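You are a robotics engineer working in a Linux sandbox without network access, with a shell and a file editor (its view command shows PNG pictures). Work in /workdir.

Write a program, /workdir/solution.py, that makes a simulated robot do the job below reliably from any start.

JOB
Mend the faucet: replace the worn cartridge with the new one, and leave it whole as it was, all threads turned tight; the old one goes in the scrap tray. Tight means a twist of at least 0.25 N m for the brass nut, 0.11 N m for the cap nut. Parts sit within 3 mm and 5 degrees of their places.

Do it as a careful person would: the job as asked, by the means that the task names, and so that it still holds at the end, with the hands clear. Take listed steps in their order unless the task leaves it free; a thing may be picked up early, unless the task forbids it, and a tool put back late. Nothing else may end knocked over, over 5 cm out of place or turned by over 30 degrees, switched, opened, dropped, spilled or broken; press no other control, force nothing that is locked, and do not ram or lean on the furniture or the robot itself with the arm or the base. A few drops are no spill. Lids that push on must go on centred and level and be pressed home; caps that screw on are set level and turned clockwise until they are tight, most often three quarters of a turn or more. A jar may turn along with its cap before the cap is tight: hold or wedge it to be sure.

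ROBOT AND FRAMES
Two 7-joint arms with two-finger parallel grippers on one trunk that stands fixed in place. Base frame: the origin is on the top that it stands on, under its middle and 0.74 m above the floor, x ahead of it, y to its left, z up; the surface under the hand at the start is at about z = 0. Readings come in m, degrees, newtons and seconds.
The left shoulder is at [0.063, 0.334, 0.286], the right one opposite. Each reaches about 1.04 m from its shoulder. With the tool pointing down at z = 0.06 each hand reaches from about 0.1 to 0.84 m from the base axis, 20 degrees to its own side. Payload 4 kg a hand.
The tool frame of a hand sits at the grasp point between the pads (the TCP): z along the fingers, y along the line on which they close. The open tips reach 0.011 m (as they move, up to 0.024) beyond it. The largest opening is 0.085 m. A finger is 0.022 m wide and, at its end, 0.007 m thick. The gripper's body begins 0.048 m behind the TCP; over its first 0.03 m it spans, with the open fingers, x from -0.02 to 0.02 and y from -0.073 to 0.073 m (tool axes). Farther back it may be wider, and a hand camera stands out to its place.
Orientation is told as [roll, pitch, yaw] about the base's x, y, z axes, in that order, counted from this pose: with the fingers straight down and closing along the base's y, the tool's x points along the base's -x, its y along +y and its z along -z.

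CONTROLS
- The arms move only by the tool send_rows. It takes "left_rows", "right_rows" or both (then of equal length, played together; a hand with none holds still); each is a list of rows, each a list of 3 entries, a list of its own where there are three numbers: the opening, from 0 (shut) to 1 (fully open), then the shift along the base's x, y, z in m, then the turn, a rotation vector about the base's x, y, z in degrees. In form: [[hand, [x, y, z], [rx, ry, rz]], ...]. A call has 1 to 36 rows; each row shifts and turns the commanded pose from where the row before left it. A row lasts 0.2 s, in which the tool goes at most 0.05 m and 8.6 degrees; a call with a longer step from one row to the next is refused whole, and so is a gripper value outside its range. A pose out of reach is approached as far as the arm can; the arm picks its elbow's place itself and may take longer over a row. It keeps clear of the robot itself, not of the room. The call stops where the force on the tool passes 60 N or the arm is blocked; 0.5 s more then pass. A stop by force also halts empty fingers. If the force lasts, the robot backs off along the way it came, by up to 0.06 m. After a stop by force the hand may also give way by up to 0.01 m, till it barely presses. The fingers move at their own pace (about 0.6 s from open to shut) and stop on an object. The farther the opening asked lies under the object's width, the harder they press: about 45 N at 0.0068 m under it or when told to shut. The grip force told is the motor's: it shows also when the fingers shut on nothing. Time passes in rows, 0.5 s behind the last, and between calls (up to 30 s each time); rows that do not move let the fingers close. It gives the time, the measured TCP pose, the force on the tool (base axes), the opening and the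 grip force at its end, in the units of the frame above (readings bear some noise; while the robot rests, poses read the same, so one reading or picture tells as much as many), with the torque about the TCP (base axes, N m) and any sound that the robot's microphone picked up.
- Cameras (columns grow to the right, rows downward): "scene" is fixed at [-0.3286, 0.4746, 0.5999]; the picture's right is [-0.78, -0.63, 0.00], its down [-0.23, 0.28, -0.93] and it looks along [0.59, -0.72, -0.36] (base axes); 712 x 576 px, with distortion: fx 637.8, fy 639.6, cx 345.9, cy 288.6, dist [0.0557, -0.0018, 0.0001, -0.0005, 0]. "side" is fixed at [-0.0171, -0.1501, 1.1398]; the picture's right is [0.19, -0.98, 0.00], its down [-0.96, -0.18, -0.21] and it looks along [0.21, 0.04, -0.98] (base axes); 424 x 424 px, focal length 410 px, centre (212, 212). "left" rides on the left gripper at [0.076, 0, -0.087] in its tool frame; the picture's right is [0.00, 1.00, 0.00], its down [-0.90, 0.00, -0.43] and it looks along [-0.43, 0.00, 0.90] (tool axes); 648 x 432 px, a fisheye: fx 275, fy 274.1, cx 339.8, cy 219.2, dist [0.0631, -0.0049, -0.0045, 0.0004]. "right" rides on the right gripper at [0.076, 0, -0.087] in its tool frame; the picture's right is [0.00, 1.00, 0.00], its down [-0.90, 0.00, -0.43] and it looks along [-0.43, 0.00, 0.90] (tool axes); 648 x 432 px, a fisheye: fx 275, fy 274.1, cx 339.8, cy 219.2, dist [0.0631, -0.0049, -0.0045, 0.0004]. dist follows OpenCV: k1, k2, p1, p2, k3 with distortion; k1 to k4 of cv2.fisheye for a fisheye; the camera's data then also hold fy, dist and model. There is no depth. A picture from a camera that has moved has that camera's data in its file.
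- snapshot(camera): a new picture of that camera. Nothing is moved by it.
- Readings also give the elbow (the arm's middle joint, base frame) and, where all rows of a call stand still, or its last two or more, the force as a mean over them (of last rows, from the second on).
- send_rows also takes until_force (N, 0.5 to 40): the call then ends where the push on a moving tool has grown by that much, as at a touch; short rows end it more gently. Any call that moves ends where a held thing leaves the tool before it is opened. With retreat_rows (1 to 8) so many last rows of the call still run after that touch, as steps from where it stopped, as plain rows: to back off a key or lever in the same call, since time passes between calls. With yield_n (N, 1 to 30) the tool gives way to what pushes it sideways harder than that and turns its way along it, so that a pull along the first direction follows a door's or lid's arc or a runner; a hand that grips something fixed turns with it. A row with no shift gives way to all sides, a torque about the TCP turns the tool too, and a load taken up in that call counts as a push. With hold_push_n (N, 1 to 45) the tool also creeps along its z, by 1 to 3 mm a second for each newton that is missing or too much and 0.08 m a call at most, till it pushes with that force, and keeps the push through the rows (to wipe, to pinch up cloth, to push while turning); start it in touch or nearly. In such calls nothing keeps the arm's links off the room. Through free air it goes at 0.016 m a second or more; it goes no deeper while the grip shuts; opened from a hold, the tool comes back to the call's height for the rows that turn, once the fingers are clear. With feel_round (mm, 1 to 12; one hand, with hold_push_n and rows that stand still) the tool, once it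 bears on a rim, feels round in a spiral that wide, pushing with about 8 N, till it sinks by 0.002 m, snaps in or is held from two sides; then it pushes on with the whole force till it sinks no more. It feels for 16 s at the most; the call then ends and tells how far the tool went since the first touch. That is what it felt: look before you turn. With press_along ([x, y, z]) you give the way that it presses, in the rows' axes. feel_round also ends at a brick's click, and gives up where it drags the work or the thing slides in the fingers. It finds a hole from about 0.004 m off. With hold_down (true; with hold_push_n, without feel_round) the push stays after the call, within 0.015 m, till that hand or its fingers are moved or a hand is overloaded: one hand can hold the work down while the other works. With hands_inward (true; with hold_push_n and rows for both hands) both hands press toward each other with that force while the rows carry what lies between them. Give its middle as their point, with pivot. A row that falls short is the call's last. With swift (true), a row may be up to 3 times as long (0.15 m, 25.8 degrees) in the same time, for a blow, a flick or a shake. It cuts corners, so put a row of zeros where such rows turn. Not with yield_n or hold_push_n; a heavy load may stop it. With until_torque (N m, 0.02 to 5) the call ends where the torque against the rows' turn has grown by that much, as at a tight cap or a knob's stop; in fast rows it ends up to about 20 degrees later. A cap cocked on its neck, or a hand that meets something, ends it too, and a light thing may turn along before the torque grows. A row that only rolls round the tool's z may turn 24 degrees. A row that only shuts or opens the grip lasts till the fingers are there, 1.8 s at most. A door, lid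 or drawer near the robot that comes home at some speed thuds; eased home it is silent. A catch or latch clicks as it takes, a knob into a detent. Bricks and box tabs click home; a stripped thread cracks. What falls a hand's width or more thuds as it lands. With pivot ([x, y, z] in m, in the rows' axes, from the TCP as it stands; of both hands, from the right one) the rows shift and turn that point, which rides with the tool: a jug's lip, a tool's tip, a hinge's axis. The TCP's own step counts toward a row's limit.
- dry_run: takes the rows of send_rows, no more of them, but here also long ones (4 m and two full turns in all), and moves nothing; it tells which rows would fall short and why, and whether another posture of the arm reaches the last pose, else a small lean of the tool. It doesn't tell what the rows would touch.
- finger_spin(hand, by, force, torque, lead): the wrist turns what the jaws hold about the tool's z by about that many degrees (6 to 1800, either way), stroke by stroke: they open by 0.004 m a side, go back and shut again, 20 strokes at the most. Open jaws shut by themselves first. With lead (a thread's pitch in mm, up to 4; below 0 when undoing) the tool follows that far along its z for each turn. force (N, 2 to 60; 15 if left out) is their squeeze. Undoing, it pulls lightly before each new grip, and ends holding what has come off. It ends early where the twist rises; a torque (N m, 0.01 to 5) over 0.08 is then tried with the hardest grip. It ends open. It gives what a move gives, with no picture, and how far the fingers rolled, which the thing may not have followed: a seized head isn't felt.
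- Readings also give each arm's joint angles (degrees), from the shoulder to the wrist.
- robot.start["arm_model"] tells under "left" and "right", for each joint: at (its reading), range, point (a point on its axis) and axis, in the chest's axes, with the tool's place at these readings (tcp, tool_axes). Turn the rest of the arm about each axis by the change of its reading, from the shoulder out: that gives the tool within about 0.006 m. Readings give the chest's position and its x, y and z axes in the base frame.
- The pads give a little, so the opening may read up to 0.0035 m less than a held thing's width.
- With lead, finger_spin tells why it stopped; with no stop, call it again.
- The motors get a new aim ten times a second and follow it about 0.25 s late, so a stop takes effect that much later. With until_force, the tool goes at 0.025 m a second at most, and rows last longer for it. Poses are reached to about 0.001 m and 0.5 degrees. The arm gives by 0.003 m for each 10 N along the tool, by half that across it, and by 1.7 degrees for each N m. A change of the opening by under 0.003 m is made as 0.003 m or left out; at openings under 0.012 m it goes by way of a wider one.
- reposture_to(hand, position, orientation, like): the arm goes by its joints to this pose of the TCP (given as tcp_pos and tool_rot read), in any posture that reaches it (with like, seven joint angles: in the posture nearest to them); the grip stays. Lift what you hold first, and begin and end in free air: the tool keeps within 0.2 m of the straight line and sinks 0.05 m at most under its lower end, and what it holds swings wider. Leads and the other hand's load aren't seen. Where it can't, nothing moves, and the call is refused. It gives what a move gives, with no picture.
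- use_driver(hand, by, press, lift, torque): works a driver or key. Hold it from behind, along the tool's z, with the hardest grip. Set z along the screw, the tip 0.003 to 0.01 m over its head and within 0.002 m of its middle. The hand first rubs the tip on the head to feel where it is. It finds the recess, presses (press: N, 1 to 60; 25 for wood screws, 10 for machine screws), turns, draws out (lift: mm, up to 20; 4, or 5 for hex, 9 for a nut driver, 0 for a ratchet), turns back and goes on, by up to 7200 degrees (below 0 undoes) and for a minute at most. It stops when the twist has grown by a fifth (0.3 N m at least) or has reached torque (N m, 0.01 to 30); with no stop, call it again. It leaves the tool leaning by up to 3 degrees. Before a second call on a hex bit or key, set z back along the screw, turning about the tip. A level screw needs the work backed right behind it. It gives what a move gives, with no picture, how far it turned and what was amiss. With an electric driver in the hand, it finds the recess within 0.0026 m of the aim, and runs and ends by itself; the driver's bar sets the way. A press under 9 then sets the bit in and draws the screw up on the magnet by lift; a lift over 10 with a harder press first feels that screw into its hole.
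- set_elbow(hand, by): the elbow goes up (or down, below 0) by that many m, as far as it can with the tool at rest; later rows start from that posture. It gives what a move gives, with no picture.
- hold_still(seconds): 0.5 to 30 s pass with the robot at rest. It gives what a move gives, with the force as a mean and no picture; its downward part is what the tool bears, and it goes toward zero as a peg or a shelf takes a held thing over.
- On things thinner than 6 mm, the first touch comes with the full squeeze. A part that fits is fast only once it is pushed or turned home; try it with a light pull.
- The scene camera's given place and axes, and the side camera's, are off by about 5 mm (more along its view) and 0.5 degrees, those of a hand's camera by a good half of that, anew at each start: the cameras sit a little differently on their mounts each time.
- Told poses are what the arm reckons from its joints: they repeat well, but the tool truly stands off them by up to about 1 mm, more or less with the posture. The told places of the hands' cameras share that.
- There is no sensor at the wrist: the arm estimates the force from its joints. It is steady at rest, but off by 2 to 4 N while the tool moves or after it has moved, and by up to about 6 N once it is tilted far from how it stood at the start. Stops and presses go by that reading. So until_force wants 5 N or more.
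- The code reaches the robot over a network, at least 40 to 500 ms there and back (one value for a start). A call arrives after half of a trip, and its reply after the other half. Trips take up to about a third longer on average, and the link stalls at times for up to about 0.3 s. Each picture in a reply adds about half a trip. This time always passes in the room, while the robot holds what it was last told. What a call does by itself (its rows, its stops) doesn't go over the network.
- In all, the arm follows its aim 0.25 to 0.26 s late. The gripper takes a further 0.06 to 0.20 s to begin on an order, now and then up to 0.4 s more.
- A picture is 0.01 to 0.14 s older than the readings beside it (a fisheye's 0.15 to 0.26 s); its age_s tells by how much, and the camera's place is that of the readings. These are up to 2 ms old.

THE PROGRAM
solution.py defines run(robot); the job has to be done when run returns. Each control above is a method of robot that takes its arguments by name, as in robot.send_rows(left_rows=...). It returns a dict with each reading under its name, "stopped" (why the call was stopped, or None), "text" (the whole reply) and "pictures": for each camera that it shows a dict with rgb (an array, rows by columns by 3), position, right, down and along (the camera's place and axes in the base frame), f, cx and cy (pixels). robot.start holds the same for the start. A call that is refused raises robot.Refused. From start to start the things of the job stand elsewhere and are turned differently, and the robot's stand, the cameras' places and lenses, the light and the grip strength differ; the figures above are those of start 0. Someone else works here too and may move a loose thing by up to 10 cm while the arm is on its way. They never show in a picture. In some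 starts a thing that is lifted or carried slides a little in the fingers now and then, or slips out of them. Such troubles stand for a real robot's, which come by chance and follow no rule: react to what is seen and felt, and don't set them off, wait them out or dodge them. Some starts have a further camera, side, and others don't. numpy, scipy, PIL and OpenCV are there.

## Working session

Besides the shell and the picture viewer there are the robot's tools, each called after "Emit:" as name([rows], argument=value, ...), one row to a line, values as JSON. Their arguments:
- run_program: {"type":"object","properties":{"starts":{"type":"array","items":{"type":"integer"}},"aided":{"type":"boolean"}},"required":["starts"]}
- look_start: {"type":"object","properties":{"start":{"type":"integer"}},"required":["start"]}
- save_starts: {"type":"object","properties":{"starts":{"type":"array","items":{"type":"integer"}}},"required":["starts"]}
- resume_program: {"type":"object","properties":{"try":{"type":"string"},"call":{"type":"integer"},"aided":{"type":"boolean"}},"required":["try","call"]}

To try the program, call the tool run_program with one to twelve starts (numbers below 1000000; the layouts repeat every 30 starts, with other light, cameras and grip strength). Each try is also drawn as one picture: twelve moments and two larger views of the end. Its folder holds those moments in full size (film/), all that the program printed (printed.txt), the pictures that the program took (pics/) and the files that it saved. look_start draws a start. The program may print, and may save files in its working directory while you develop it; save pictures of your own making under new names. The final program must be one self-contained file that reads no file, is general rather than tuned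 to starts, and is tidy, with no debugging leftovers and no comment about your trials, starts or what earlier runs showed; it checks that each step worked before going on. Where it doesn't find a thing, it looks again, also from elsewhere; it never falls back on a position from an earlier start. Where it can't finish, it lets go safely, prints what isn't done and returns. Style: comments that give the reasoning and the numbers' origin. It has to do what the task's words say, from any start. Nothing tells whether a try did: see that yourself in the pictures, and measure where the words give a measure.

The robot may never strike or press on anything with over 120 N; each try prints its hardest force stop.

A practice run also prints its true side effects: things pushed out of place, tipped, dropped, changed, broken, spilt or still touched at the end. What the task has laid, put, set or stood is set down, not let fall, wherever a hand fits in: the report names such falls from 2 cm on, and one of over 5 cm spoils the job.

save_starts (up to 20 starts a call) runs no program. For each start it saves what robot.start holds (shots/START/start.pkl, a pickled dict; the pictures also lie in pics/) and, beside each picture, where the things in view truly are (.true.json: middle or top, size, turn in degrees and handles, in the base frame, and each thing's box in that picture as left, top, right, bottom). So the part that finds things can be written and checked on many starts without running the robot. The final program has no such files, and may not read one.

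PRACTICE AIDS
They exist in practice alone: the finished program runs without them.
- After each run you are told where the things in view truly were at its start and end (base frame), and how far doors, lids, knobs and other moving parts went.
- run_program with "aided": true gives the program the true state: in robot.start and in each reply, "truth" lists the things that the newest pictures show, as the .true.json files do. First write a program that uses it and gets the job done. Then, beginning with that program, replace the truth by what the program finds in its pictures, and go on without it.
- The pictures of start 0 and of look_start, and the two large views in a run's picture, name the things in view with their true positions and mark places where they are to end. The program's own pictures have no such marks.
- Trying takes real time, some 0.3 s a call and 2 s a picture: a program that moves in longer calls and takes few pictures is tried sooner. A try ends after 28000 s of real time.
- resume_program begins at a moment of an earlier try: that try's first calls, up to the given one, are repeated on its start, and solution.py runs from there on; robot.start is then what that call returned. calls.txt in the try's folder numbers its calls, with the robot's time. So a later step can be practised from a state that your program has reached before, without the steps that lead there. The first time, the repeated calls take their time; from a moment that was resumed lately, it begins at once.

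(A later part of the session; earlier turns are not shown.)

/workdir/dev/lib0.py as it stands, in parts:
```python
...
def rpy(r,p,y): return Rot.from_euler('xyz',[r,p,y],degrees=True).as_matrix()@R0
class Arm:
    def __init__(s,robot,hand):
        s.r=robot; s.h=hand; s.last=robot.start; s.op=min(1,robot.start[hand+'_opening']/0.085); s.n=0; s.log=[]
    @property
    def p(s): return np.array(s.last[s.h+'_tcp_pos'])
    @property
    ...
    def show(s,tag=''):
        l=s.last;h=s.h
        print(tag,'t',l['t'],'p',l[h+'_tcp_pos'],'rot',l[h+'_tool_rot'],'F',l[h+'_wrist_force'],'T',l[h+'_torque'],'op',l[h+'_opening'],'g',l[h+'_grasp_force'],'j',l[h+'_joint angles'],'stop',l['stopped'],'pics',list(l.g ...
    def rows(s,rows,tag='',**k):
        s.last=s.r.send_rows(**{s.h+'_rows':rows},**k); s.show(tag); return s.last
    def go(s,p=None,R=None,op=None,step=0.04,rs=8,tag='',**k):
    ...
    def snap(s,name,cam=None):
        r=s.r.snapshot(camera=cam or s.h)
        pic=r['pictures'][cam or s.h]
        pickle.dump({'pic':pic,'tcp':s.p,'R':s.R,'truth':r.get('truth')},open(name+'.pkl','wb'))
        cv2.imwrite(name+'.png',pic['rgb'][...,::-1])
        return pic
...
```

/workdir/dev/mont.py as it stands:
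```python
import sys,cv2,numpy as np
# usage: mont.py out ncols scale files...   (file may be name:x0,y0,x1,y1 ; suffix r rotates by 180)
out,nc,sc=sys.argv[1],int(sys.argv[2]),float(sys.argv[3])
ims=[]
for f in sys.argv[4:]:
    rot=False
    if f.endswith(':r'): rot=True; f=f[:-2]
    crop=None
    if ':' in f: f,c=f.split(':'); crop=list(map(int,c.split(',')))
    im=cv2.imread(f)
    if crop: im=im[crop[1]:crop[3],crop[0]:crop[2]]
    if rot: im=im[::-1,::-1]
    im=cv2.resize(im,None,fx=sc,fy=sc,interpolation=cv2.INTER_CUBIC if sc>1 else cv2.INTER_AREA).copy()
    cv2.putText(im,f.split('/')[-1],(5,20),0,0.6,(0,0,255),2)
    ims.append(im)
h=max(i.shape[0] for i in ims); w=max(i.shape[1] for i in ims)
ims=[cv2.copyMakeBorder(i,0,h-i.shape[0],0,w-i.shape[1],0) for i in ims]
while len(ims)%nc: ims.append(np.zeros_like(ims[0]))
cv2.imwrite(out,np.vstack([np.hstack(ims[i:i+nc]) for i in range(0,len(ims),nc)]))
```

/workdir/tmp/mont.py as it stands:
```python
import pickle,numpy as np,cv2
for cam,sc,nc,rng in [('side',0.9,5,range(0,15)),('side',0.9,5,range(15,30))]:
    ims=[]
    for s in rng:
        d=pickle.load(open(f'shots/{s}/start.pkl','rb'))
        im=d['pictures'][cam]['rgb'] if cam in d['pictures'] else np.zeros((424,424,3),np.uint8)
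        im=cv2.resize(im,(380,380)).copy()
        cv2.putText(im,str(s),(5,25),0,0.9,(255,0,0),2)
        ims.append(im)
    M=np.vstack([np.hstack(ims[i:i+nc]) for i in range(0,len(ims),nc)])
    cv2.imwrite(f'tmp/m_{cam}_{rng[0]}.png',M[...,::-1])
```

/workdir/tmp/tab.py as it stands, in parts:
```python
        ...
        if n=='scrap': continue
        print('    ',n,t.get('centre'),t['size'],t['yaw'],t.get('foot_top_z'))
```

View /workdir/tmp/a.png

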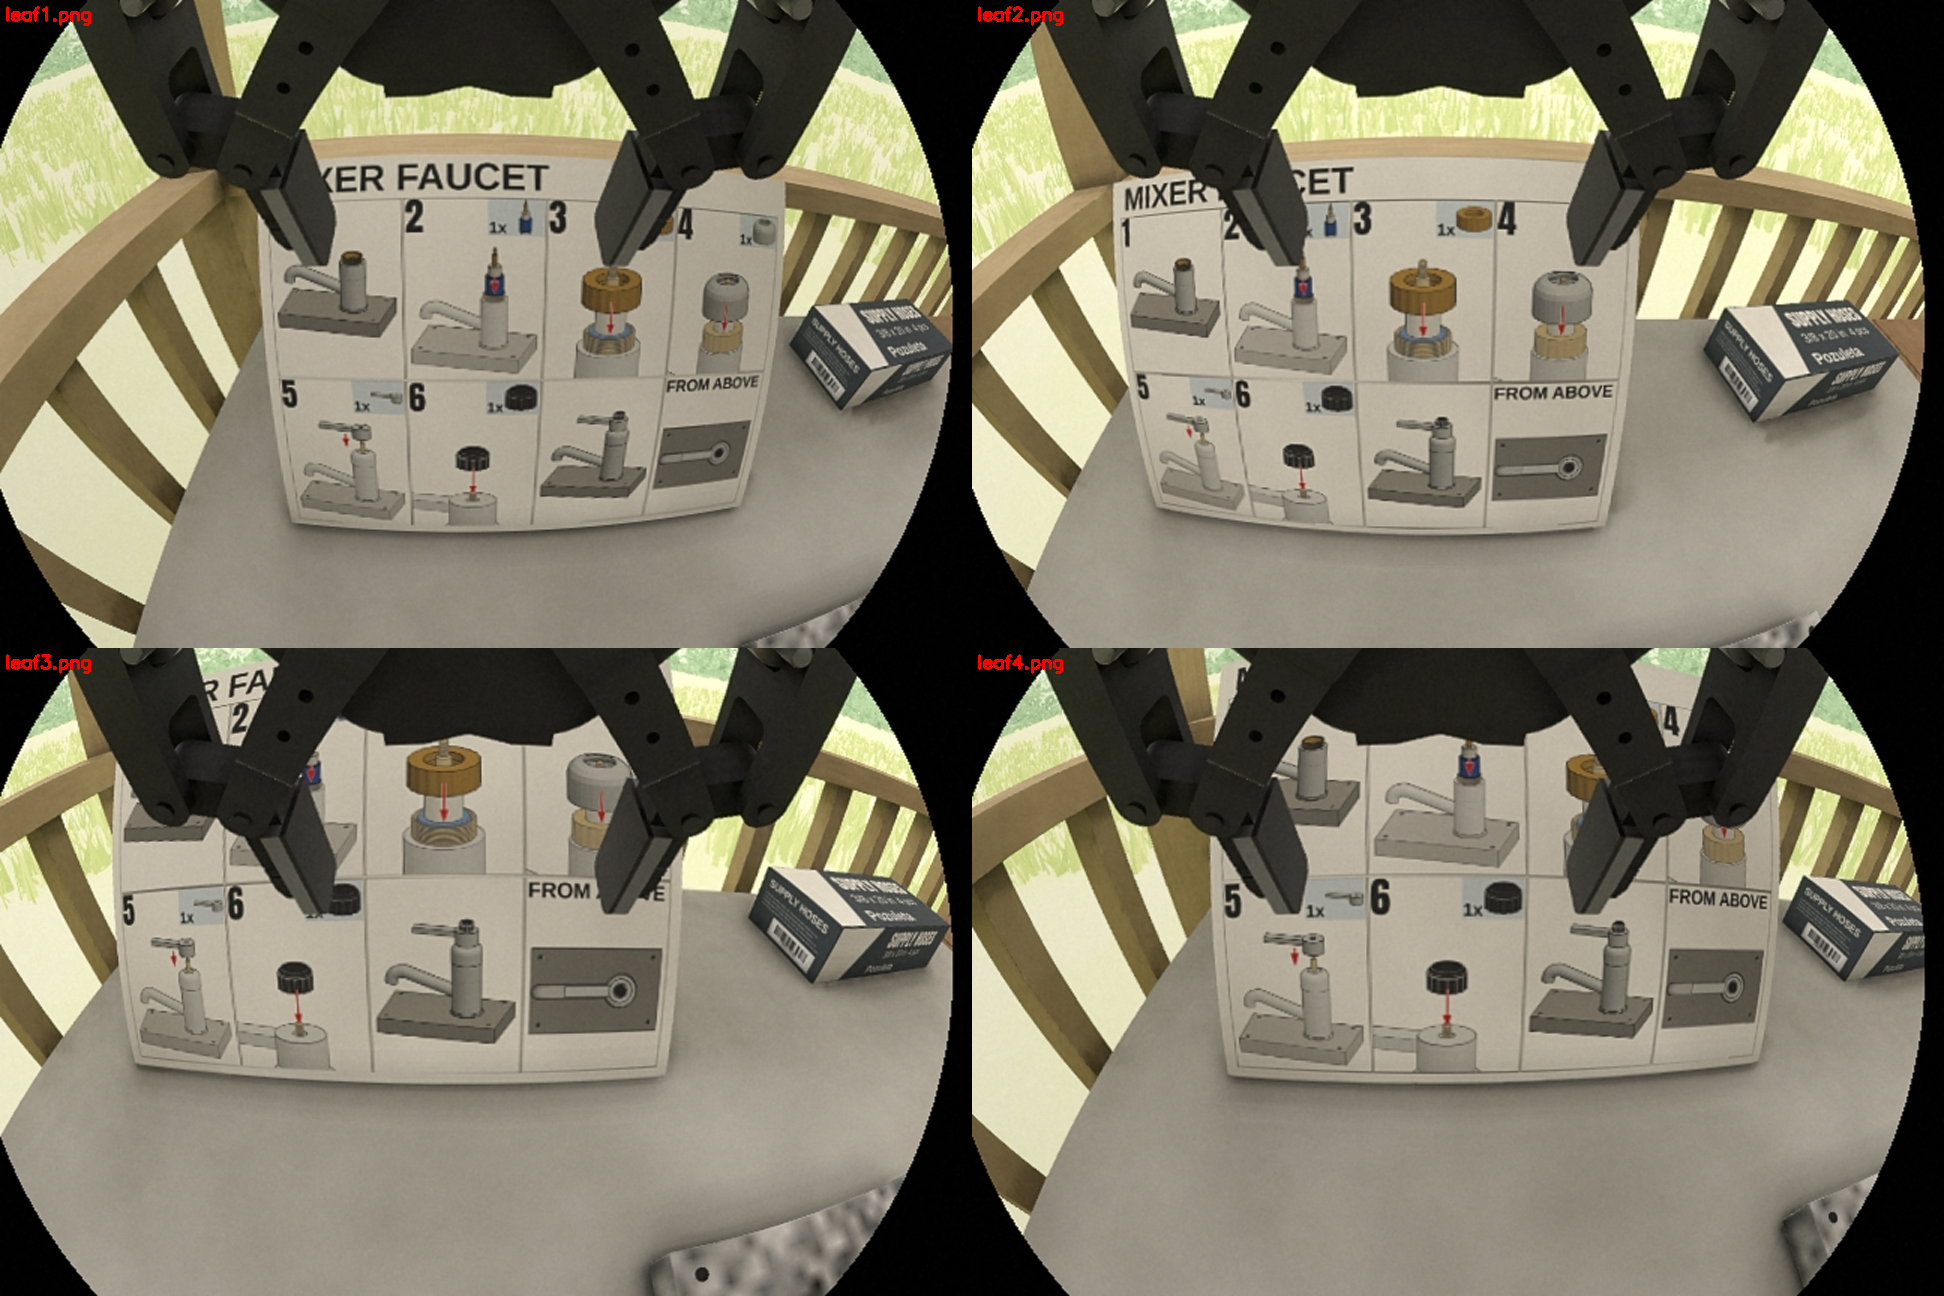

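View /workdir/tmp/b.png

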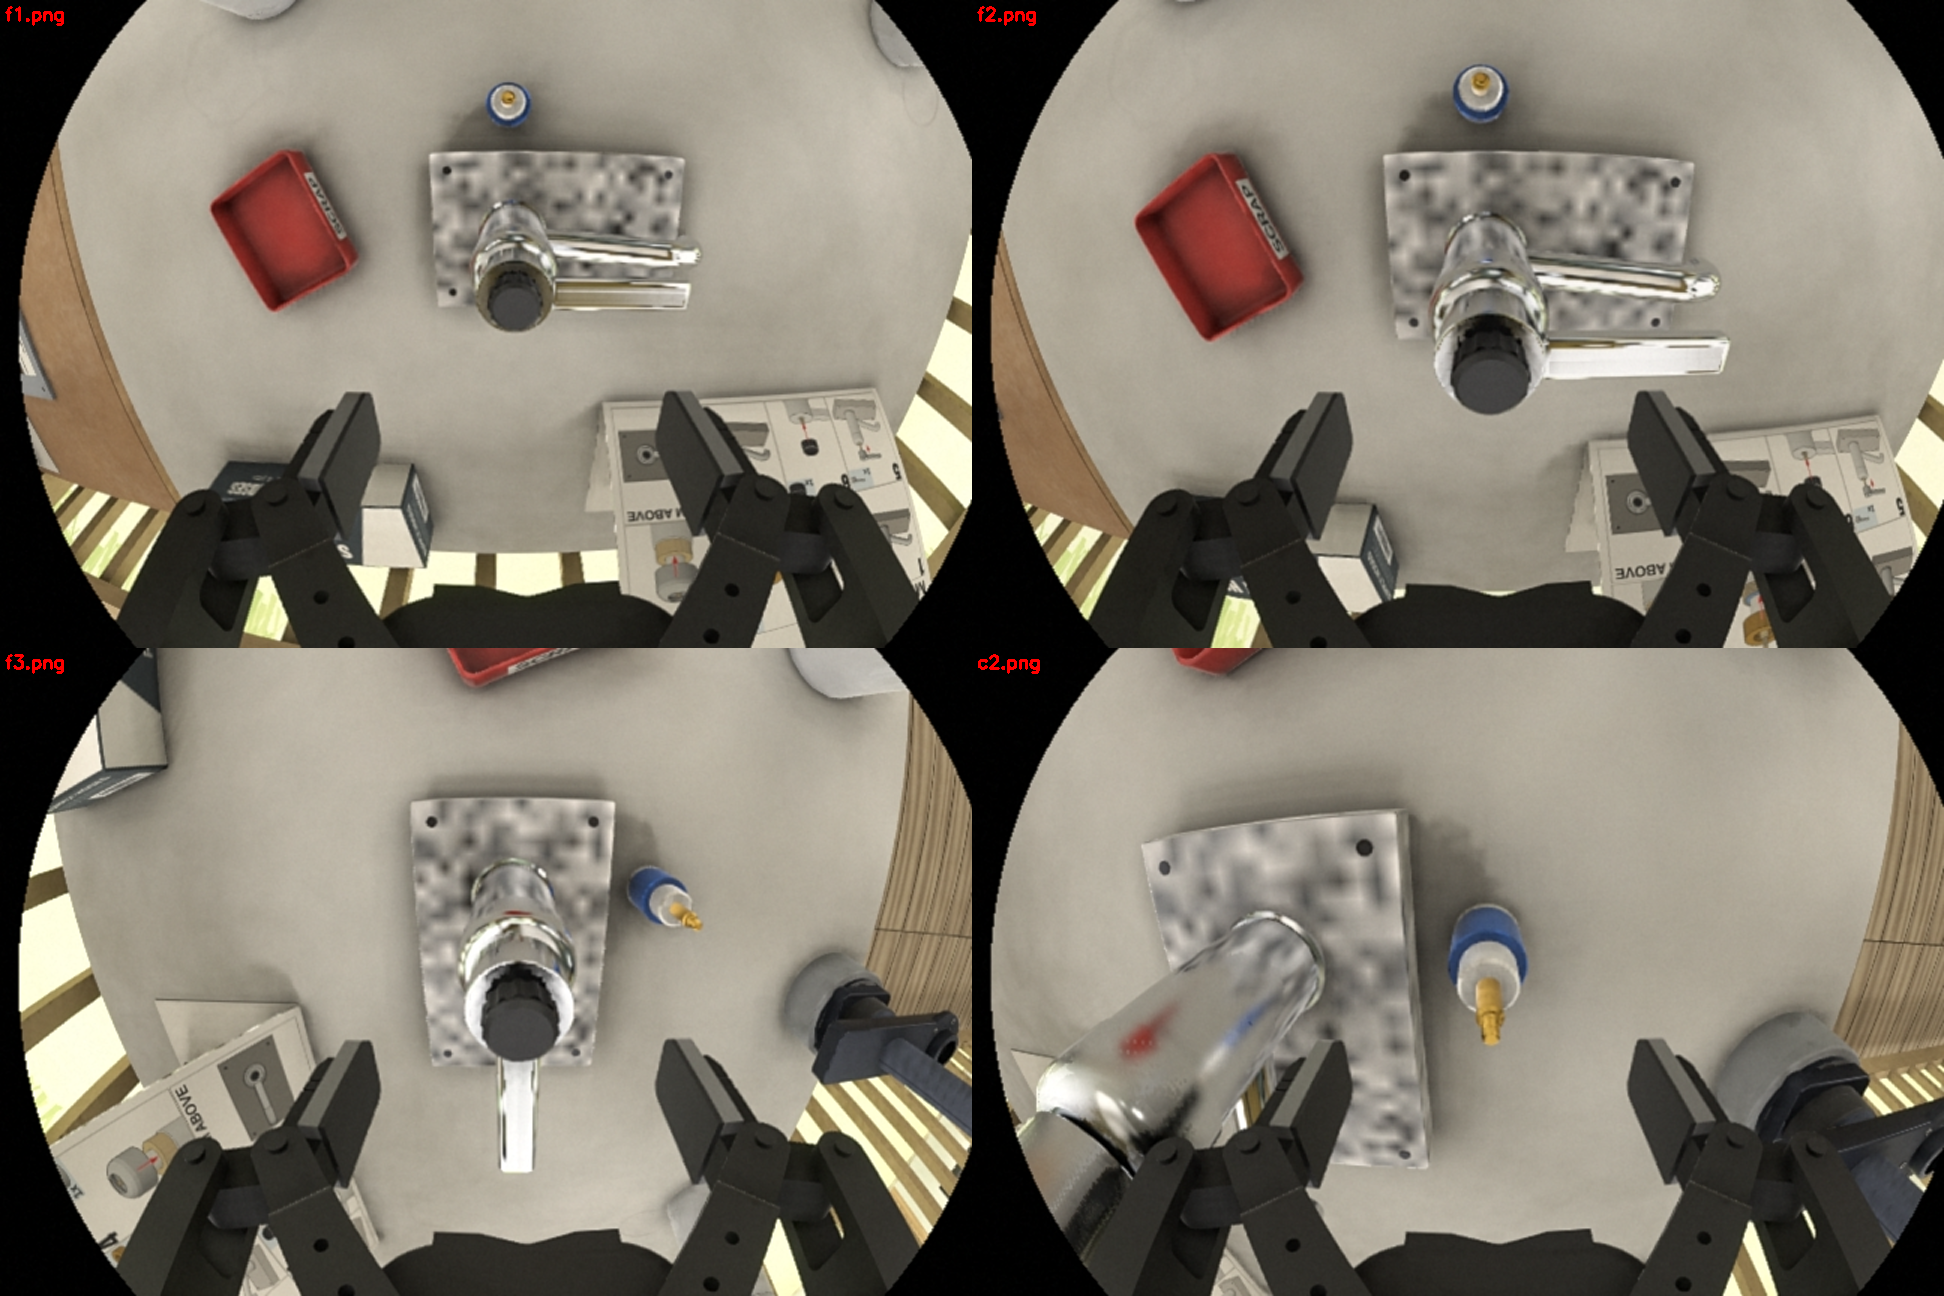

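```bash
cd /workdir; d=runs/003_start7; python3 dev/mont.py tmp/a.png 3 5 $d/c2.png:285,160,405,280 $d/f3.png:385,110,505,230 $d/f2.png:285,170,405,290 $d/leaf3.png:240,50,360,170:r $d/leaf4.png:170,110,290,230:r $d/leaf4.png:380,150,500,270:r
python3 - <<'E'
import pickle
for s in range(30):
    d=pickle.load(open(f'/workdir/shots/{s}/start.pkl','rb'))
    print(s,d['left_joint angles'],d['left_tool_rot'],d['right_joint angles'],d['right_tool_rot'])
E
```

```text
0 [38.7, 31.1, -3.8, 49.6, 2.0, 99.4, 138.3] [0.0, 0.0, 0.1] [-22.8, 7.4, 16.7, 80.8, -2.2, 92.2, -140.7] [0.1, 0.0, 0.0]
1 [-5.4, 11.1, 31.3, 77.3, -5.6, 93.1, -144.0] [0.2, 0.0, -0.1] [50.9, 24.6, 1.4, 69.4, -0.6, 86.0, 130.4] [0.0, 0.1, 0.0]
2 [42.8, 18.4, -1.2, 56.5, 0.4, 105.1, 136.1] [0.0, 0.0, 0.0] [84.9, -15.7, 45.0, 95.0, 11.2, 96.1, 140.3] [0.0, -0.1, 0.1]
3 [42.7, 32.9, 2.7, 43.3, -1.6, 103.7, 139.2] [-0.1, 0.0, -0.1] [1.7, 12.7, 39.7, 79.7, -8.0, 90.5, -142.8] [0.0, 0.0, 0.0]
4 [42.5, 31.9, 3.3, 47.0, -1.8, 101.1, 139.9] [0.0, 0.0, 0.0] [28.2, 14.3, 65.1, 84.0, -12.9, 89.9, -143.6] [0.0, 0.1, 0.1]
5 [93.8, -11.2, 73.0, 97.2, 10.7, 86.1, 158.1] [-0.1, 0.0, 0.1] [38.1, 11.8, -1.6, 78.6, 0.3, 89.6, 140.3] [0.0, 0.0, 0.0]
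6 [47.2, 26.5, -5.0, 45.2, 2.3, 108.3, 129.0] [0.0, 0.0, 0.0] [-0.2, 5.7, 34.2, 84.3, -3.1, 91.2, -145.8] [0.0, 0.1, 0.0]
7 [30.7, 25.8, -9.8, 63.1, 4.3, 91.3, 140.6] [-0.1, -0.1, 0.0] [102.1, -34.2, 54.2, 97.8, 27.8, 102.3, 133.2] [0.0, 0.0, 0.0]
8 [54.8, 27.2, 6.1, 53.8, -2.8, 99.2, 130.2] [0.0, 0.0, 0.0] [-1.8, 6.0, 31.4, 81.6, -3.2, 93.2, -147.0] [0.0, 0.0, 0.0]
9 [43.8, 35.8, 2.9, 35.1, -1.8, 109.2, 138.0] [0.0, 0.0, -0.1] [-7.2, -0.6, 7.3, 84.4, 0.1, 96.2, -165.4] [0.0, 0.0, 0.0]
10 [50.0, 27.9, 0.4, 39.9, -0.2, 112.1, 130.2] [-0.1, 0.0, 0.1] [-53.5, -5.7, -21.3, 85.2, -2.1, 100.0, -148.1] [0.0, 0.0, 0.0]
11 [31.3, 4.3, -1.5, 78.0, 0.1, 97.7, 147.2] [0.0, 0.0, 0.1] [29.2, 1.0, -0.6, 78.9, 0.0, 99.9, 150.3] [0.1, -0.2, 0.1]
12 [3.8, 1.1, -7.5, 88.9, 0.1, 89.9, 168.7] [0.0, -0.1, 0.0] [16.8, 9.1, -23.1, 87.3, 3.7, 84.2, 140.0] [0.0, -0.2, 0.0]
13 [1.6, 11.7, -25.1, 84.1, 5.0, 85.3, 153.3] [0.0, 0.0, 0.1] [30.7, 5.8, -3.5, 73.6, 0.4, 100.5, 145.9] [0.0, 0.0, 0.0]
14 [43.1, 35.9, -3.3, 43.9, 1.9, 100.3, 134.6] [0.0, 0.0, 0.0] [-10.0, 4.9, 24.8, 85.5, -2.0, 90.1, -145.2] [-0.1, 0.1, 0.0]
15 [90.3, -17.9, 45.6, 87.3, 13.1, 105.1, 137.4] [0.0, 0.0, 0.0] [46.1, 19.3, 1.0, 64.4, -0.3, 96.2, 134.8] [0.0, 0.0, 0.0]
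16 [38.9, 30.2, -2.2, 51.0, 1.1, 98.8, 139.4] [0.0, 0.0, 0.0] [102.2, -33.4, 56.8, 100.6, 27.8, 98.1, 134.0] [0.0, -0.1, -0.1]
17 [55.7, 27.7, 14.1, 40.6, -7.1, 112.3, 134.2] [0.0, 0.0, 0.0] [28.9, 15.7, 66.4, 79.8, -14.4, 93.6, -144.2] [-0.1, -0.1, 0.0]
18 [38.6, 16.1, -5.3, 62.3, 1.5, 101.8, 136.9] [0.0, 0.1, -0.2] [113.9, -32.4, 62.8, 93.6, 29.2, 101.2, 130.9] [-0.1, 0.0, 0.0]
19 [-26.9, 8.9, -49.9, 88.5, 6.8, 85.7, 156.8] [0.0, -0.1, 0.0] [35.0, 9.3, -2.6, 78.4, 0.4, 92.4, 142.4] [0.0, 0.1, 0.0]
20 [27.0, -2.3, -0.2, 95.9, 0.0, 86.4, 152.7] [0.0, 0.0, 0.0] [24.7, 11.5, -17.0, 84.9, 3.3, 84.1, 138.4] [0.0, 0.0, 0.1]
21 [-3.7, 4.8, -20.1, 92.4, 1.6, 83.0, 163.6] [-0.1, 0.1, 0.0] [37.2, 9.7, -0.3, 74.4, 0.1, 95.9, 142.5] [0.0, 0.0, 0.0]
22 [25.8, 0.6, -4.0, 83.6, 0.1, 95.7, 150.3] [0.0, 0.0, 0.0] [6.7, 5.5, -29.3, 83.8, 2.7, 91.4, 144.1] [0.0, 0.0, 0.0]
23 [45.1, 22.0, -1.5, 49.9, 0.6, 108.2, 133.7] [0.0, 0.0, 0.0] [110.3, -27.1, 66.3, 91.8, 25.1, 99.1, 137.6] [-0.2, 0.0, 0.0]
24 [42.2, 34.8, 0.5, 36.4, -0.1, 108.9, 138.1] [0.1, -0.1, 0.1] [-7.8, -1.1, 9.6, 78.7, 0.0, 102.5, -162.7] [0.2, 0.0, -0.1]
25 [37.4, 0.3, 8.5, 77.5, -0.1, 102.2, 151.0] [0.0, 0.0, 0.0] [32.8, 7.5, -3.1, 74.2, 0.4, 98.2, 144.2] [0.0, 0.0, 0.0]
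26 [39.0, 34.2, -7.9, 40.8, 4.6, 105.2, 135.6] [0.0, 0.0, 0.0] [67.3, -19.2, 30.3, 89.9, 10.0, 106.6, 144.5] [0.0, 0.0, 0.0]
27 [33.0, 32.3, -17.5, 53.0, 9.3, 95.8, 133.1] [0.0, 0.0, 0.0] [41.3, 12.1, 76.1, 80.0, -11.8, 96.9, -146.9] [0.0, 0.0, 0.0]
28 [85.0, -19.4, 40.7, 88.9, 13.0, 105.7, 137.7] [0.0, 0.0, 0.0] [44.6, 17.7, 1.0, 79.8, -0.4, 82.5, 136.3] [0.1, 0.0, -0.2]
29 [26.6, -0.8, -2.0, 88.0, 0.0, 92.8, 151.4] [0.0, 0.0, 0.0] [37.0, 9.5, -0.5, 80.0, 0.1, 90.5, 142.5] [0.0, 0.0, 0.0]
```

View /workdir/tmp/a.png

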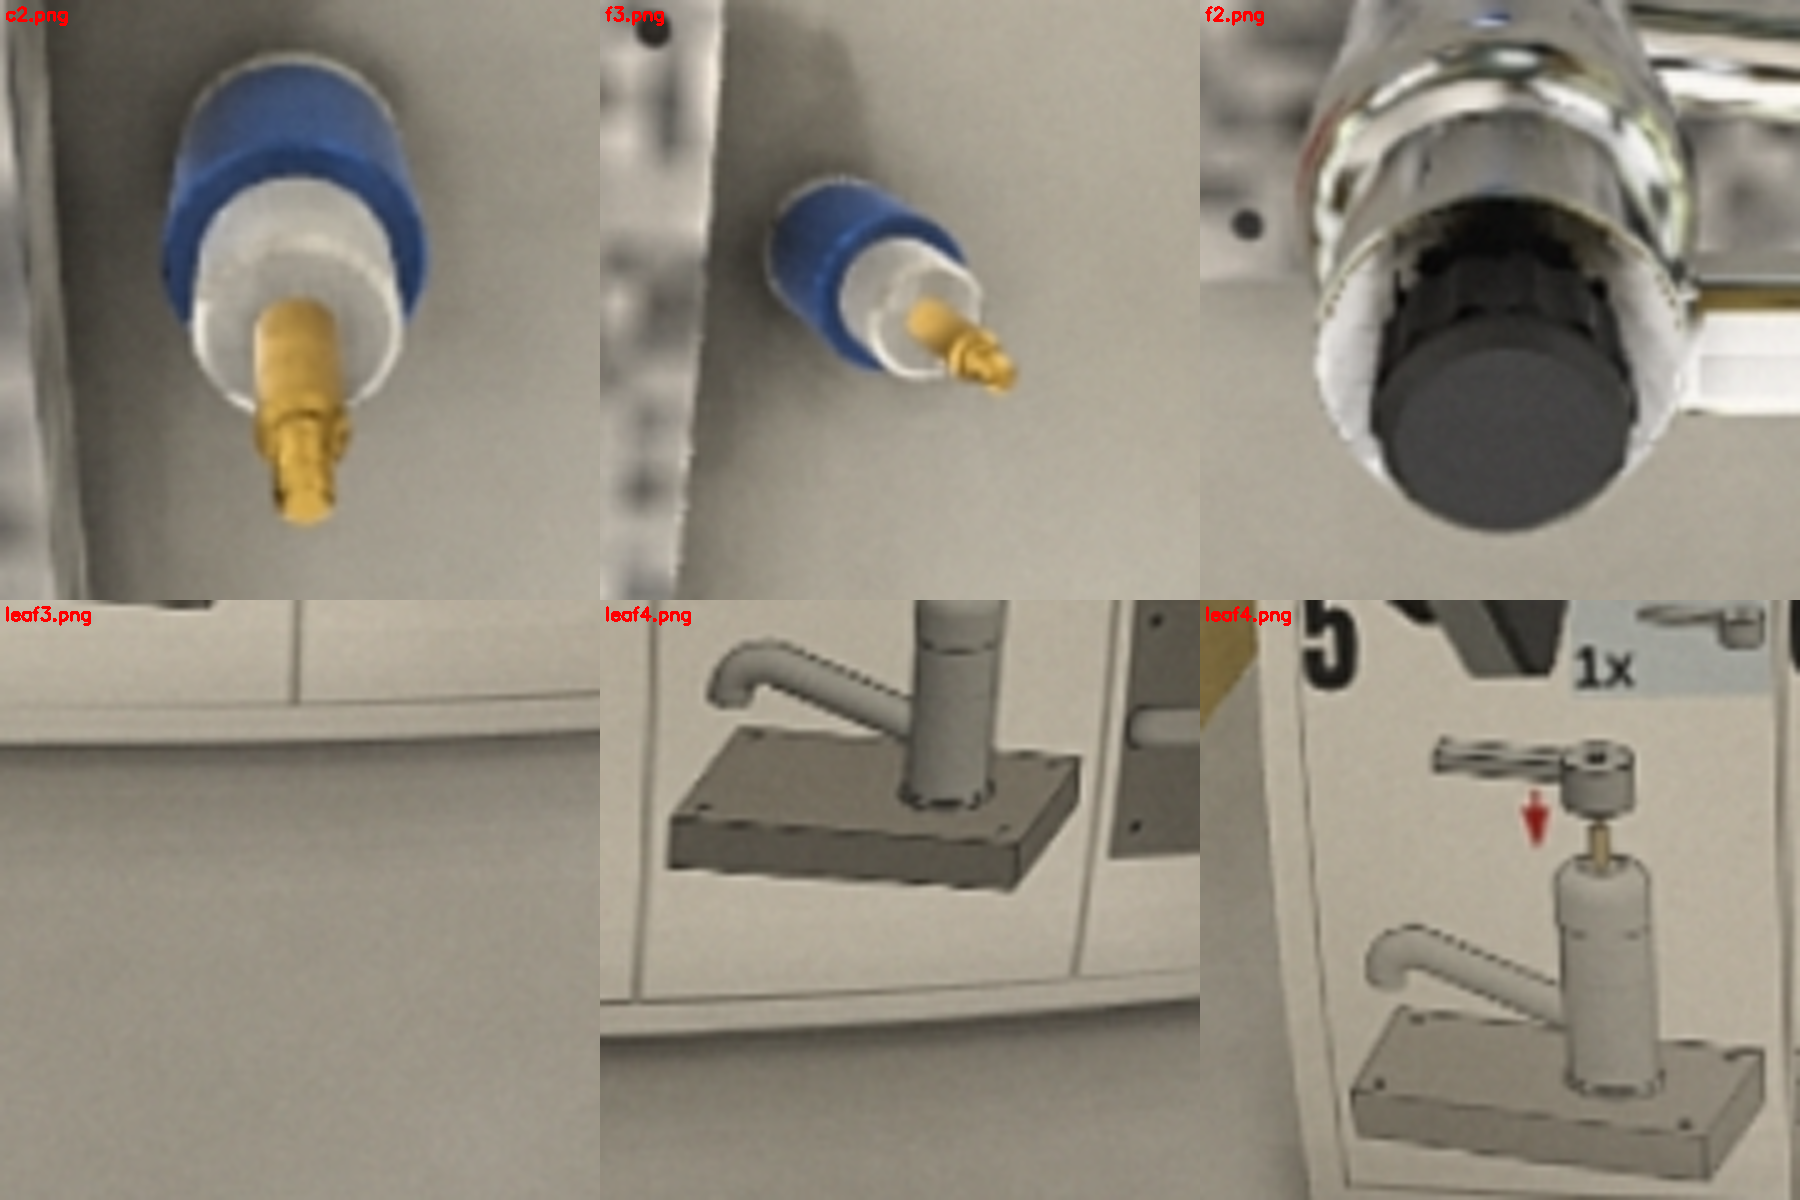

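```bash
cd /workdir; cat >> dev/lib0.py <<'E'
def _rep(s,p,ypr,like=None,tag='rep'):
    k={} if like is None else {'like':like}
    s.last=s.r.reposture_to(hand=s.h,position=list(p),orientation=list(ypr),**k); s.show(tag); s.extra()
def _extra(s):
    for ln in s.last['text'].split('\n'):
        k=ln.split(':')[0]
        if k=='t' or k.startswith('left_') or k.startswith('right_') or k.startswith('chest'): continue
        print('     |',ln)
def _spin(s,tag='spin',**k):
    s.last=s.r.finger_spin(hand=s.h,**k); s.show(tag); s.extra(); s.op=s.last[s.h+'_opening']/0.085
def _grip(s,w,tag='grip'):
    s.op=max(0,min(1,w/0.085)); s.rows([[s.op,[0,0,0],[0,0,0]]],tag); s.extra()
def _still(s,t=0.5,tag='still'):
    s.last=s.r.hold_still(seconds=t); s.show(tag)
def _show(s,tag=''):
    l=s.last;h=s.h
    print(tag,'t',l['t'],'p',l[h+'_tcp_pos'],'r',l[h+'_tool_rot'],'F',l[h+'_wrist_force'],'T',l[h+'_torque'],'op',l[h+'_opening'],'g',l[h+'_grasp_force'],'j7',l[h+'_joint angles'][-1],l['stopped'] or '')
def _tr(s):
    for t in s.last.get('truth') or []:
        if t['name'] not in ('leaflet','scrap','scrap tray','supply hose carton'): print('     T',t['name'],t.get('centre'),t['size'],t['yaw'],t.get('tilt'),t.get('foot_top_z'))
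def _snap(s,name,cam=None):
    r=s.r.snapshot(camera=cam or s.h)
    pic=r['pictures'][cam or s.h]
    pickle.dump({'pic':pic,'tcp':s.p,'R':s.R,'truth':r.get('truth'),'op':s.last[s.h+'_opening']},open(name+'.pkl','wb'))
    cv2.imwrite(name+'.png',pic['rgb'][...,::-1])
    s.last=dict(s.last,truth=r.get('truth')); s.tr()
    return pic
Arm.rep=_rep;Arm.extra=_extra;Arm.spin=_spin;Arm.grip=_grip;Arm.still=_still;Arm.show=_show;Arm.tr=_tr;Arm.snap=_snap
E
cat > dev/e2.py <<'E'
def run(robot):
    a=Arm(robot,'right'); l=Arm(robot,'left')
    l.go([0.35,0.40,0.42],rpy(0,0,0)); a.last=l.last
    a.rep([0.325,-0.1,0.33],[0,0,-90],like=[41,10,0,90,0,80,49]); print(a.last['text'])
    R=rpy(0,0,-90)
    # tips against table
    a.go([0.45,-0.2,0.33],R)
    for w in [0.085,0.055,0.027,0.0]:
        a.go([0.45,-0.2,0.035],R,op=w/0.085); a.still()
        a.go([0.45,-0.2,0.0],R,step=0.002,until_force=6,tag='touch %.3f'%w); a.extra(); a.still()
    a.go([0.45,-0.2,0.33],R)
    a.go([0.325,-0.1,0.30],R,op=0.5)
    a.go([0.325,-0.1,0.216],R); a.go([0.325,-0.1,0.216],R); a.snap('a1')
    a.grip(0.024); a.still(); a.snap('a2')
    a.spin(by=-360,force=30,lead=-1.0); a.snap('a3')
E
cat dev/lib0.py dev/e2.py > solution.py
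```

```text
(no output)
```

Emit:
run_program(starts=[7], aided=true)

```text
start 7: the program ran to its end; ended at 85 s after 29 calls; force stops 0; side effects: none; picture: runs/004_start7/film.png
truly, at the start (base frame, m): new cartridge middle [0.217, -0.103, 0.05], turned 168.0 degrees; trim dome middle [0.325, -0.1, 0.145], turned -90.0 degrees; faucet lever middle [0.325, -0.062, 0.176], turned -90.0 degrees; cap nut middle [0.325, -0.1, 0.197], turned -90.0 degrees; scrap top [0.319, -0.324, 0.004], turned -156.0 degrees; leaflet middle [0.62, 0.212, 0.133], turned -90.0 degrees; scrap tray middle [0.319, -0.324, 0.016], turned -156.0 degrees
truly, at the end (base frame, m): new cartridge middle [0.217, -0.103, 0.05], turned 168.0 degrees; trim dome middle [0.325, -0.1, 0.145], turned -90.0 degrees; faucet lever middle [0.325, -0.062, 0.176], turned -90.0 degrees; cap nut middle [0.325, -0.1, 0.198], turned -90.0 degrees; scrap top [0.319, -0.324, 0.004], turned -156.0 degrees; scrap tray middle [0.319, -0.324, 0.016], turned -156.0 degrees; leaflet middle [0.62, 0.212, 0.133], turned -90.0 degrees
and): the force on the tool changed by as much as was asked; the commanded pose now lies on the row's line, as far along as the tool got
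     | right joints allow a turn about the tool's z of: [310.0, -160.0]
     | stopped in row 8 (right hand): the force on the tool changed by as much as was asked; the commanded pose now lies on the row's line, as far along as the tool got
still t 39.4 p [0.4494, -0.2001, 0.0239] r [0.0, -0.1, -89.7] F [0.3, 0.3, -1.5] T [-0.22, 0.12, -0.03] op 0.0 g 34.7 j7 75.6 
 t 41.6 p [0.4504, -0.1999, 0.3307] r [0.2, 0.0, -90.2] F [-0.8, 0.1, -1.2] T [-0.02, -0.04, -0.22] op 0.0 g 34.5 j7 72.1 
 t 43.4 p [0.3239, -0.1, 0.2999] r [0.1, 0.0, -90.3] F [0.7, -1.0, -1.2] T [0.11, -0.02, -0.16] op 0.0423 g 0.1 j7 47.8 
 t 44.8 p [0.3259, -0.1, 0.2157] r [-0.1, 0.0, -89.8] F [0.7, 0.6, -0.4] T [-0.08, -0.04, -0.12] op 0.0423 g 0.0 j7 48.5 
 t 45.6 p [0.3261, -0.1001, 0.216] r [0.0, 0.0, -89.9] F [0.7, 0.6, -0.4] T [-0.09, -0.04, -0.12] op 0.0423 g 0.0 j7 48.5 
     T new cartridge [0.217, -0.103, 0.05] [0.035, 0.035, 0.1] 168.0 0 [0.0, 0.1]
     T trim dome [0.325, -0.1, 0.145] [0.055, 0.055, 0.032] -90.0 0 [0.129, 0.161]
     T faucet lever [0.325, -0.062, 0.176] [0.115, 0.04, 0.026] -90.0 0 [0.163, 0.189]
     T cap nut [0.325, -0.1, 0.197] [0.027, 0.027, 0.015] -90.0 0 [0.189, 0.204]
grip t 47.0 p [0.3248, -0.0996, 0.2161] r [-0.1, 0.0, -89.8] F [0.5, 0.7, -0.3] T [0.06, -0.08, -0.04] op 0.0269 g 17.9 j7 48.3 
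     | right joints allow a turn about the tool's z of: [300.0, -200.0]
still t 48.1 p [0.3248, -0.0996, 0.2161] r [-0.1, 0.0, -89.8] F [0.6, 0.5, -0.2] T [0.08, -0.09, -0.04] op 0.0269 g 17.5 j7 48.3 
     T new cartridge [0.217, -0.103, 0.05] [0.035, 0.035, 0.1] 168.0 0 [0.0, 0.1]
     T trim dome [0.325, -0.1, 0.145] [0.055, 0.055, 0.032] -90.0 0 [0.129, 0.161]
     T faucet lever [0.325, -0.062, 0.176] [0.115, 0.04, 0.026] -90.0 0 [0.163, 0.189]
     T cap nut [0.325, -0.1, 0.197] [0.027, 0.027, 0.015] -90.0 0 [0.189, 0.204]
spin t 85.2 p [0.3245, -0.0994, 0.217] r [-0.3, -0.1, 89.7] F [0.5, 1.2, -1.8] T [-0.21, -0.01, -0.32] op 0.0408 g 0.1 j7 175.4 
     | fingers rolled: -360.0
     | strokes: 4
     T new cartridge [0.217, -0.103, 0.05] [0.035, 0.035, 0.1] 168.0 0 [0.0, 0.1]
     T trim dome [0.325, -0.1, 0.145] [0.055, 0.055, 0.032] -90.0 0 [0.129, 0.161]
     T faucet lever [0.325, -0.062, 0.176] [0.115, 0.04, 0.026] -90.0 0 [0.163, 0.189]
     T cap nut [0.325, -0.1, 0.198] [0.027, 0.027, 0.015] -90.0 0 [0.19, 0.205]
```

```bash
cd /workdir; head -c 5500 runs/004_start7/printed.txt; tail -5 runs/004_start7/calls.txt
```

```text
 t 5.3 p [0.3499, 0.4, 0.4192] r [0.0, -0.1, 0.0] F [-0.9, -0.3, -1.6] T [0.28, -0.01, 0.03] op 0.0852 g 0.1 j7 158.3 
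rep t 10.4 p [0.3251, -0.1001, 0.3302] r [0.0, 0.2, -90.0] F [-0.8, 0.0, -0.6] T [-0.02, -0.39, 0.03] op 0.0852 g 0.0 j7 49.4 
t: 10.4
left_tcp_pos: [0.3511, 0.4001, 0.4193]
left_tool_rot: [0.0, -0.1, 0.0]
left_wrist_force: [-0.7, 0.0, -2.5]
left_torque: [0.24, -0.02, 0.01]
left_opening: 0.0852
left_grasp_force: 0.2
left_joint angles: [-83.6, 27.5, -108.8, 86.4, 26.5, 101.7, 158.4]
left_elbow: [0.067, 0.519, 0.662]
right_tcp_pos: [0.3251, -0.1001, 0.3302]
right_tool_rot: [0.0, 0.2, -90.0]
right_wrist_force: [-0.8, 0.0, -0.6]
right_torque: [-0.02, -0.39, 0.03]
right_opening: 0.0852
right_grasp_force: 0.0
right_joint angles: [39.8, 5.8, -0.9, 96.0, -0.1, 78.0, 49.4]
right_elbow: [0.0961, -0.3069, 0.704]
chest position: [0.0, -0.0, 0.2855]
chest axes: [[1.0, 0.0, 0.0], [0.0, 1.0, 0.0], [0.0, 0.0, 1.0]]
 t 12.5 p [0.4494, -0.1995, 0.3301] r [0.2, -0.2, -89.8] F [0.6, 0.6, -0.6] T [-0.17, 0.09, -0.17] op 0.0852 g 0.0 j7 73.4 
 t 15.5 p [0.4505, -0.2012, 0.0348] r [-0.1, -0.3, -90.3] F [-0.3, 0.9, -1.5] T [-0.06, 0.04, 0.02] op 0.0852 g 0.1 j7 76.2 
still t 16.6 p [0.4505, -0.2011, 0.0349] r [-0.1, -0.3, -90.3] F [-0.2, 0.9, -1.5] T [-0.06, 0.05, 0.02] op 0.0852 g 0.1 j7 76.1 
touch 0.085 t 20.1 p [0.4512, -0.1992, 0.0112] r [-0.2, 0.1, -89.8] F [-0.5, 1.2, 0.6] T [-0.24, -0.17, -0.09] op 0.0852 g 0.0 j7 76.9 stopped in row 14 (right hand): the force on the tool changed by as much as was asked; the commanded pose now lies on the row's line, as far along as the tool got
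     | right joints allow a turn about the tool's z of: [310.0, -160.0]
     | stopped in row 14 (right hand): the force on the tool changed by as much as was asked; the commanded pose now lies on the row's line, as far along as the tool got
still t 21.2 p [0.4511, -0.1991, 0.0112] r [-0.2, 0.2, -89.8] F [-0.6, 1.2, 0.5] T [-0.25, -0.17, -0.1] op 0.0852 g 0.1 j7 76.9 
 t 22.6 p [0.4495, -0.2007, 0.0351] r [0.0, -0.1, -90.2] F [-0.2, 0.9, -1.9] T [-0.13, -0.17, -0.1] op 0.0553 g 0.1 j7 75.9 
still t 23.7 p [0.4495, -0.2007, 0.035] r [0.0, -0.1, -90.2] F [-0.1, 0.9, -1.9] T [-0.13, -0.16, -0.09] op 0.0553 g 0.1 j7 75.9 
touch 0.055 t 26.3 p [0.45, -0.2006, 0.0203] r [0.0, -0.1, -90.2] F [0.4, -0.1, 1.1] T [-0.06, 0.02, -0.02] op 0.0553 g 0.1 j7 75.9 stopped in row 10 (right hand): the force on the tool changed by as much as was asked; the commanded pose now lies on the row's line, as far along as the tool got
     | right joints allow a turn about the tool's z of: [310.0, -160.0]
     | stopped in row 10 (right hand): the force on the tool changed by as much as was asked; the commanded pose now lies on the row's line, as far along as the tool got
still t 27.4 p [0.45, -0.2006, 0.0203] r [0.0, -0.1, -90.2] F [0.4, 0.0, 1.0] T [-0.06, -0.01, -0.01] op 0.0553 g 0.1 j7 75.9 
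 t 28.9 p [0.45, -0.1996, 0.0351] r [0.4, 0.1, -89.7] F [-0.2, 0.3, -1.5] T [-0.28, -0.03, -0.14] op 0.0272 g 0.1 j7 75.9 
still t 30.1 p [0.4499, -0.1997, 0.0349] r [0.4, 0.1, -89.7] F [-0.2, 0.2, -1.4] T [-0.28, -0.03, -0.14] op 0.0272 g 0.1 j7 75.9 
touch 0.027 t 32.4 p [0.45, -0.1998, 0.0239] r [-0.1, -0.1, -90.2] F [-0.8, 0.2, -0.9] T [0.15, -0.14, 0.06] op 0.0272 g 0.0 j7 75.5 stopped in row 9 (right hand): the force on the tool changed by as much as was asked; the commanded pose now lies on the row's line, as far along as the tool got
     | right joints allow a turn about the tool's z of: [310.0, -160.0]
     | stopped in row 9 (right hand): the force on the tool changed by as much as was asked; the commanded pose now lies on the row's line, as far along as the tool got
still t 33.5 p [0.4501, -0.1999, 0.0239] r [-0.1, -0.1, -90.2] F [-0.7, 0.1, -1.4] T [0.15, -0.15, 0.06] op 0.0272 g 0.0 j7 75.5 
 t 34.9 p [0.45, -0.1998, 0.0351] r [-0.2, 0.4, -89.7] F [0.6, 1.2, -1.9] T [-0.23, 0.09, -0.2] op 0.0 g 34.5 j7 76.2 
still t 36.0 p [0.4499, -0.1999, 0.035] r [-0.2, 0.4, -89.7] F [0.6, 1.2, -1.8] T [-0.22, 0.1, -0.2] op 0.0 g 35.0 j7 76.2 
touch 0.000 t 38.3 p [0.4493, -0.2, 0.0239] r [0.0, -0.1, -89.7] F [0.2, 0.2, -1.1] T [-0.22, 0.11, -0.03] op 0.0 g 34.3 j7 75.6 stopped in row 8 (right hand): the force on the tool changed by as much as was asked; the commanded pose now lies on the row's line, as far along as the tool got
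     | right joints allow a turn about the tool's z of: [310.0, -160.0]
     | stopped in row 8 (right hand): the force on the tool changed by as much as was asked; the commanded pose now lies on the row's line, as far along as the tool got
still t 39.4 p [0.4494, -0.2001, 0.0239] r [0.0, -0.1, -89.7] F [0.3, 0.3, -1.5] T [-0.22, 0.12, -0.03] op 0.0 g 34.7 j7 75.6 
 t 41.6 p [0.4504, -0.1999, 0.3307] r [0.2, 0.0, -90.2] F [-0.8, 0.1, -1.2] T [-0.02, -0.04, -0.22] op 0.0 g 34.5 j7 72.1 
 t 43.4 p [0.3239, -0.1, 0.2999] r [0.1, 0.0, -90.3] F [0.7, -1.0, -1.2] T [0.11, -0.02, -0.16] op 0.0423 g 0.1 j7 47.8 
 t 44.8 p [0.3259, -0.1, 0.2157] r [-0.1, 0.0, -89.8] F [0.7, 0.6, -0.4] T [-0.08, -0.04, -0.12] op 0.0423 g 0.0 j7 48.5 
 t 45.6 p [0.3261, -0.1001, 0.216] r [0.0, 0.0, -89.9] F [0.7, 0.6, -0.4] T [-0.09, -0.04, -0.12] op 0.0423 g 0.0 j7 48.5 
     T new cartridge [0.217, -0.103, 0.05] [0.035, 0.035, 0.1] 168.0 0 [0.0, 0.1]
     T trim dome [0.325, -0.1, 0.145] [0.055, 0.055, 0.032] -90.0 0 [0.129, 0.161]
     T faucet lever [0.325, -0.062, 0.176] [0.115, 0.04, 0.026] -90.0 0 [0.163, 0.189]
     T cap nut [0.325, -0.1, 0.197] [0.0225 47.0 s send_rows
26 48.1 s hold_still
27 48.2 s snapshot
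28 85.2 s finger_spin
29 85.3 s snapshot
```

```bash
cd /workdir; ls -l --time-style=full-iso runs/004_start7 solution.py | head -20; cat > dev/e3.py <<'E'
def run(robot):
    print('wall',time.time(), time.ctime())
    a=Arm(robot,'right')
    a.spin(by=-1440,force=30,lead=-1.0); a.snap('a4')
    print('wall',time.time(), time.ctime())
E
cat dev/lib0.py dev/e3.py > solution.py
```

```text
-rw-r--r-- 1 agent agent 4143 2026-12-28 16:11:38.886235896 +0000 solution.py

runs/004_start7:
total 5008
-rw-r--r-- 1 agent agent  841498 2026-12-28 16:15:14.523888242 +0000 a1.pkl
-rw-r--r-- 1 agent agent  425400 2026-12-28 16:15:14.545709681 +0000 a1.png
-rw-r--r-- 1 agent agent  841498 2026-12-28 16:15:27.326538209 +0000 a2.pkl
-rw-r--r-- 1 agent agent  419900 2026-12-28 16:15:27.333710220 +0000 a2.png
-rw-r--r-- 1 agent agent  841498 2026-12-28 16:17:41.424895914 +0000 a3.pkl
-rw-r--r-- 1 agent agent  402917 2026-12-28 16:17:41.433715876 +0000 a3.png
-rw-r--r-- 1 agent agent     581 1970-01-01 00:00:00.000000000 +0000 calls.txt
drwxr-xr-x 2 agent agent    4096 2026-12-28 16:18:23.765717662 +0000 film
-rw-r--r-- 1 agent agent 1310802 1970-01-01 00:00:00.000000000 +0000 film.png
drwxr-xr-x 2 agent agent    4096 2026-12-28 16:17:41.413593626 +0000 pics
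-rw-r--r-- 1 agent agent    6713 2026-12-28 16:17:41.433715876 +0000 printed.txt
-rw-r--r-- 1 agent agent    4143 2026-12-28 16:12:57.466986692 +0000 solution.py
```

Emit:
resume_program(try="004_start7", call=28, aided=true)

```text
start 7: the program ran to its end; ended at 153 s after 2 calls; force stops 0; side effects: mf knob is still touched; picture: runs/005_start7/film.png
truly, at the start (base frame, m): new cartridge middle [0.217, -0.103, 0.05], turned 168.0 degrees; trim dome middle [0.325, -0.1, 0.145], turned -90.0 degrees; faucet lever middle [0.325, -0.062, 0.176], turned -90.0 degrees; cap nut middle [0.325, -0.1, 0.197], turned -90.0 degrees; scrap top [0.319, -0.324, 0.004], turned -156.0 degrees; leaflet middle [0.62, 0.212, 0.133], turned -90.0 degrees; scrap tray middle [0.319, -0.324, 0.016], turned -156.0 degrees
truly, at the end (base frame, m): new cartridge middle [0.217, -0.103, 0.05], turned 168.0 degrees; trim dome middle [0.325, -0.1, 0.145], turned -90.0 degrees; faucet lever middle [0.325, -0.062, 0.176], turned -90.0 degrees; cap nut middle [0.325, -0.1, 0.205], turned -89.0 degrees; worn cartridge middle [0.325, -0.1, 0.148], turned -90.0 degrees; scrap top [0.319, -0.324, 0.004], turned -156.0 degrees; scrap tray middle [0.319, -0.324, 0.016], turned -156.0 degrees; leaflet middle [0.62, 0.212, 0.133], turned -90.0 degrees
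wall 1798474993.2197876 Mon Dec 28 16:23:13 2026
spin t 153.2 p [0.3247, -0.0994, 0.2242] r [-0.2, -0.1, 90.0] F [0.8, -0.1, -2.0] T [-0.23, -0.03, -0.16] op 0.0269 g 46.2 j7 169.3 it has come off its thread and is still held
     | fingers rolled: -720.0
     | strokes: 5
     | stopped: it has come off its thread and is still held
     T new cartridge [0.217, -0.103, 0.05] [0.035, 0.035, 0.1] 168.0 0 [0.0, 0.1]
     T trim dome [0.325, -0.1, 0.145] [0.055, 0.055, 0.032] -90.0 0 [0.129, 0.161]
     T faucet lever [0.325, -0.062, 0.176] [0.115, 0.04, 0.026] -90.0 0 [0.163, 0.189]
     T cap nut [0.325, -0.1, 0.205] [0.027, 0.027, 0.015] -89.0 1 [0.197, 0.213]
wall 1798475226.2132497 Mon Dec 28 16:27:06 2026
```

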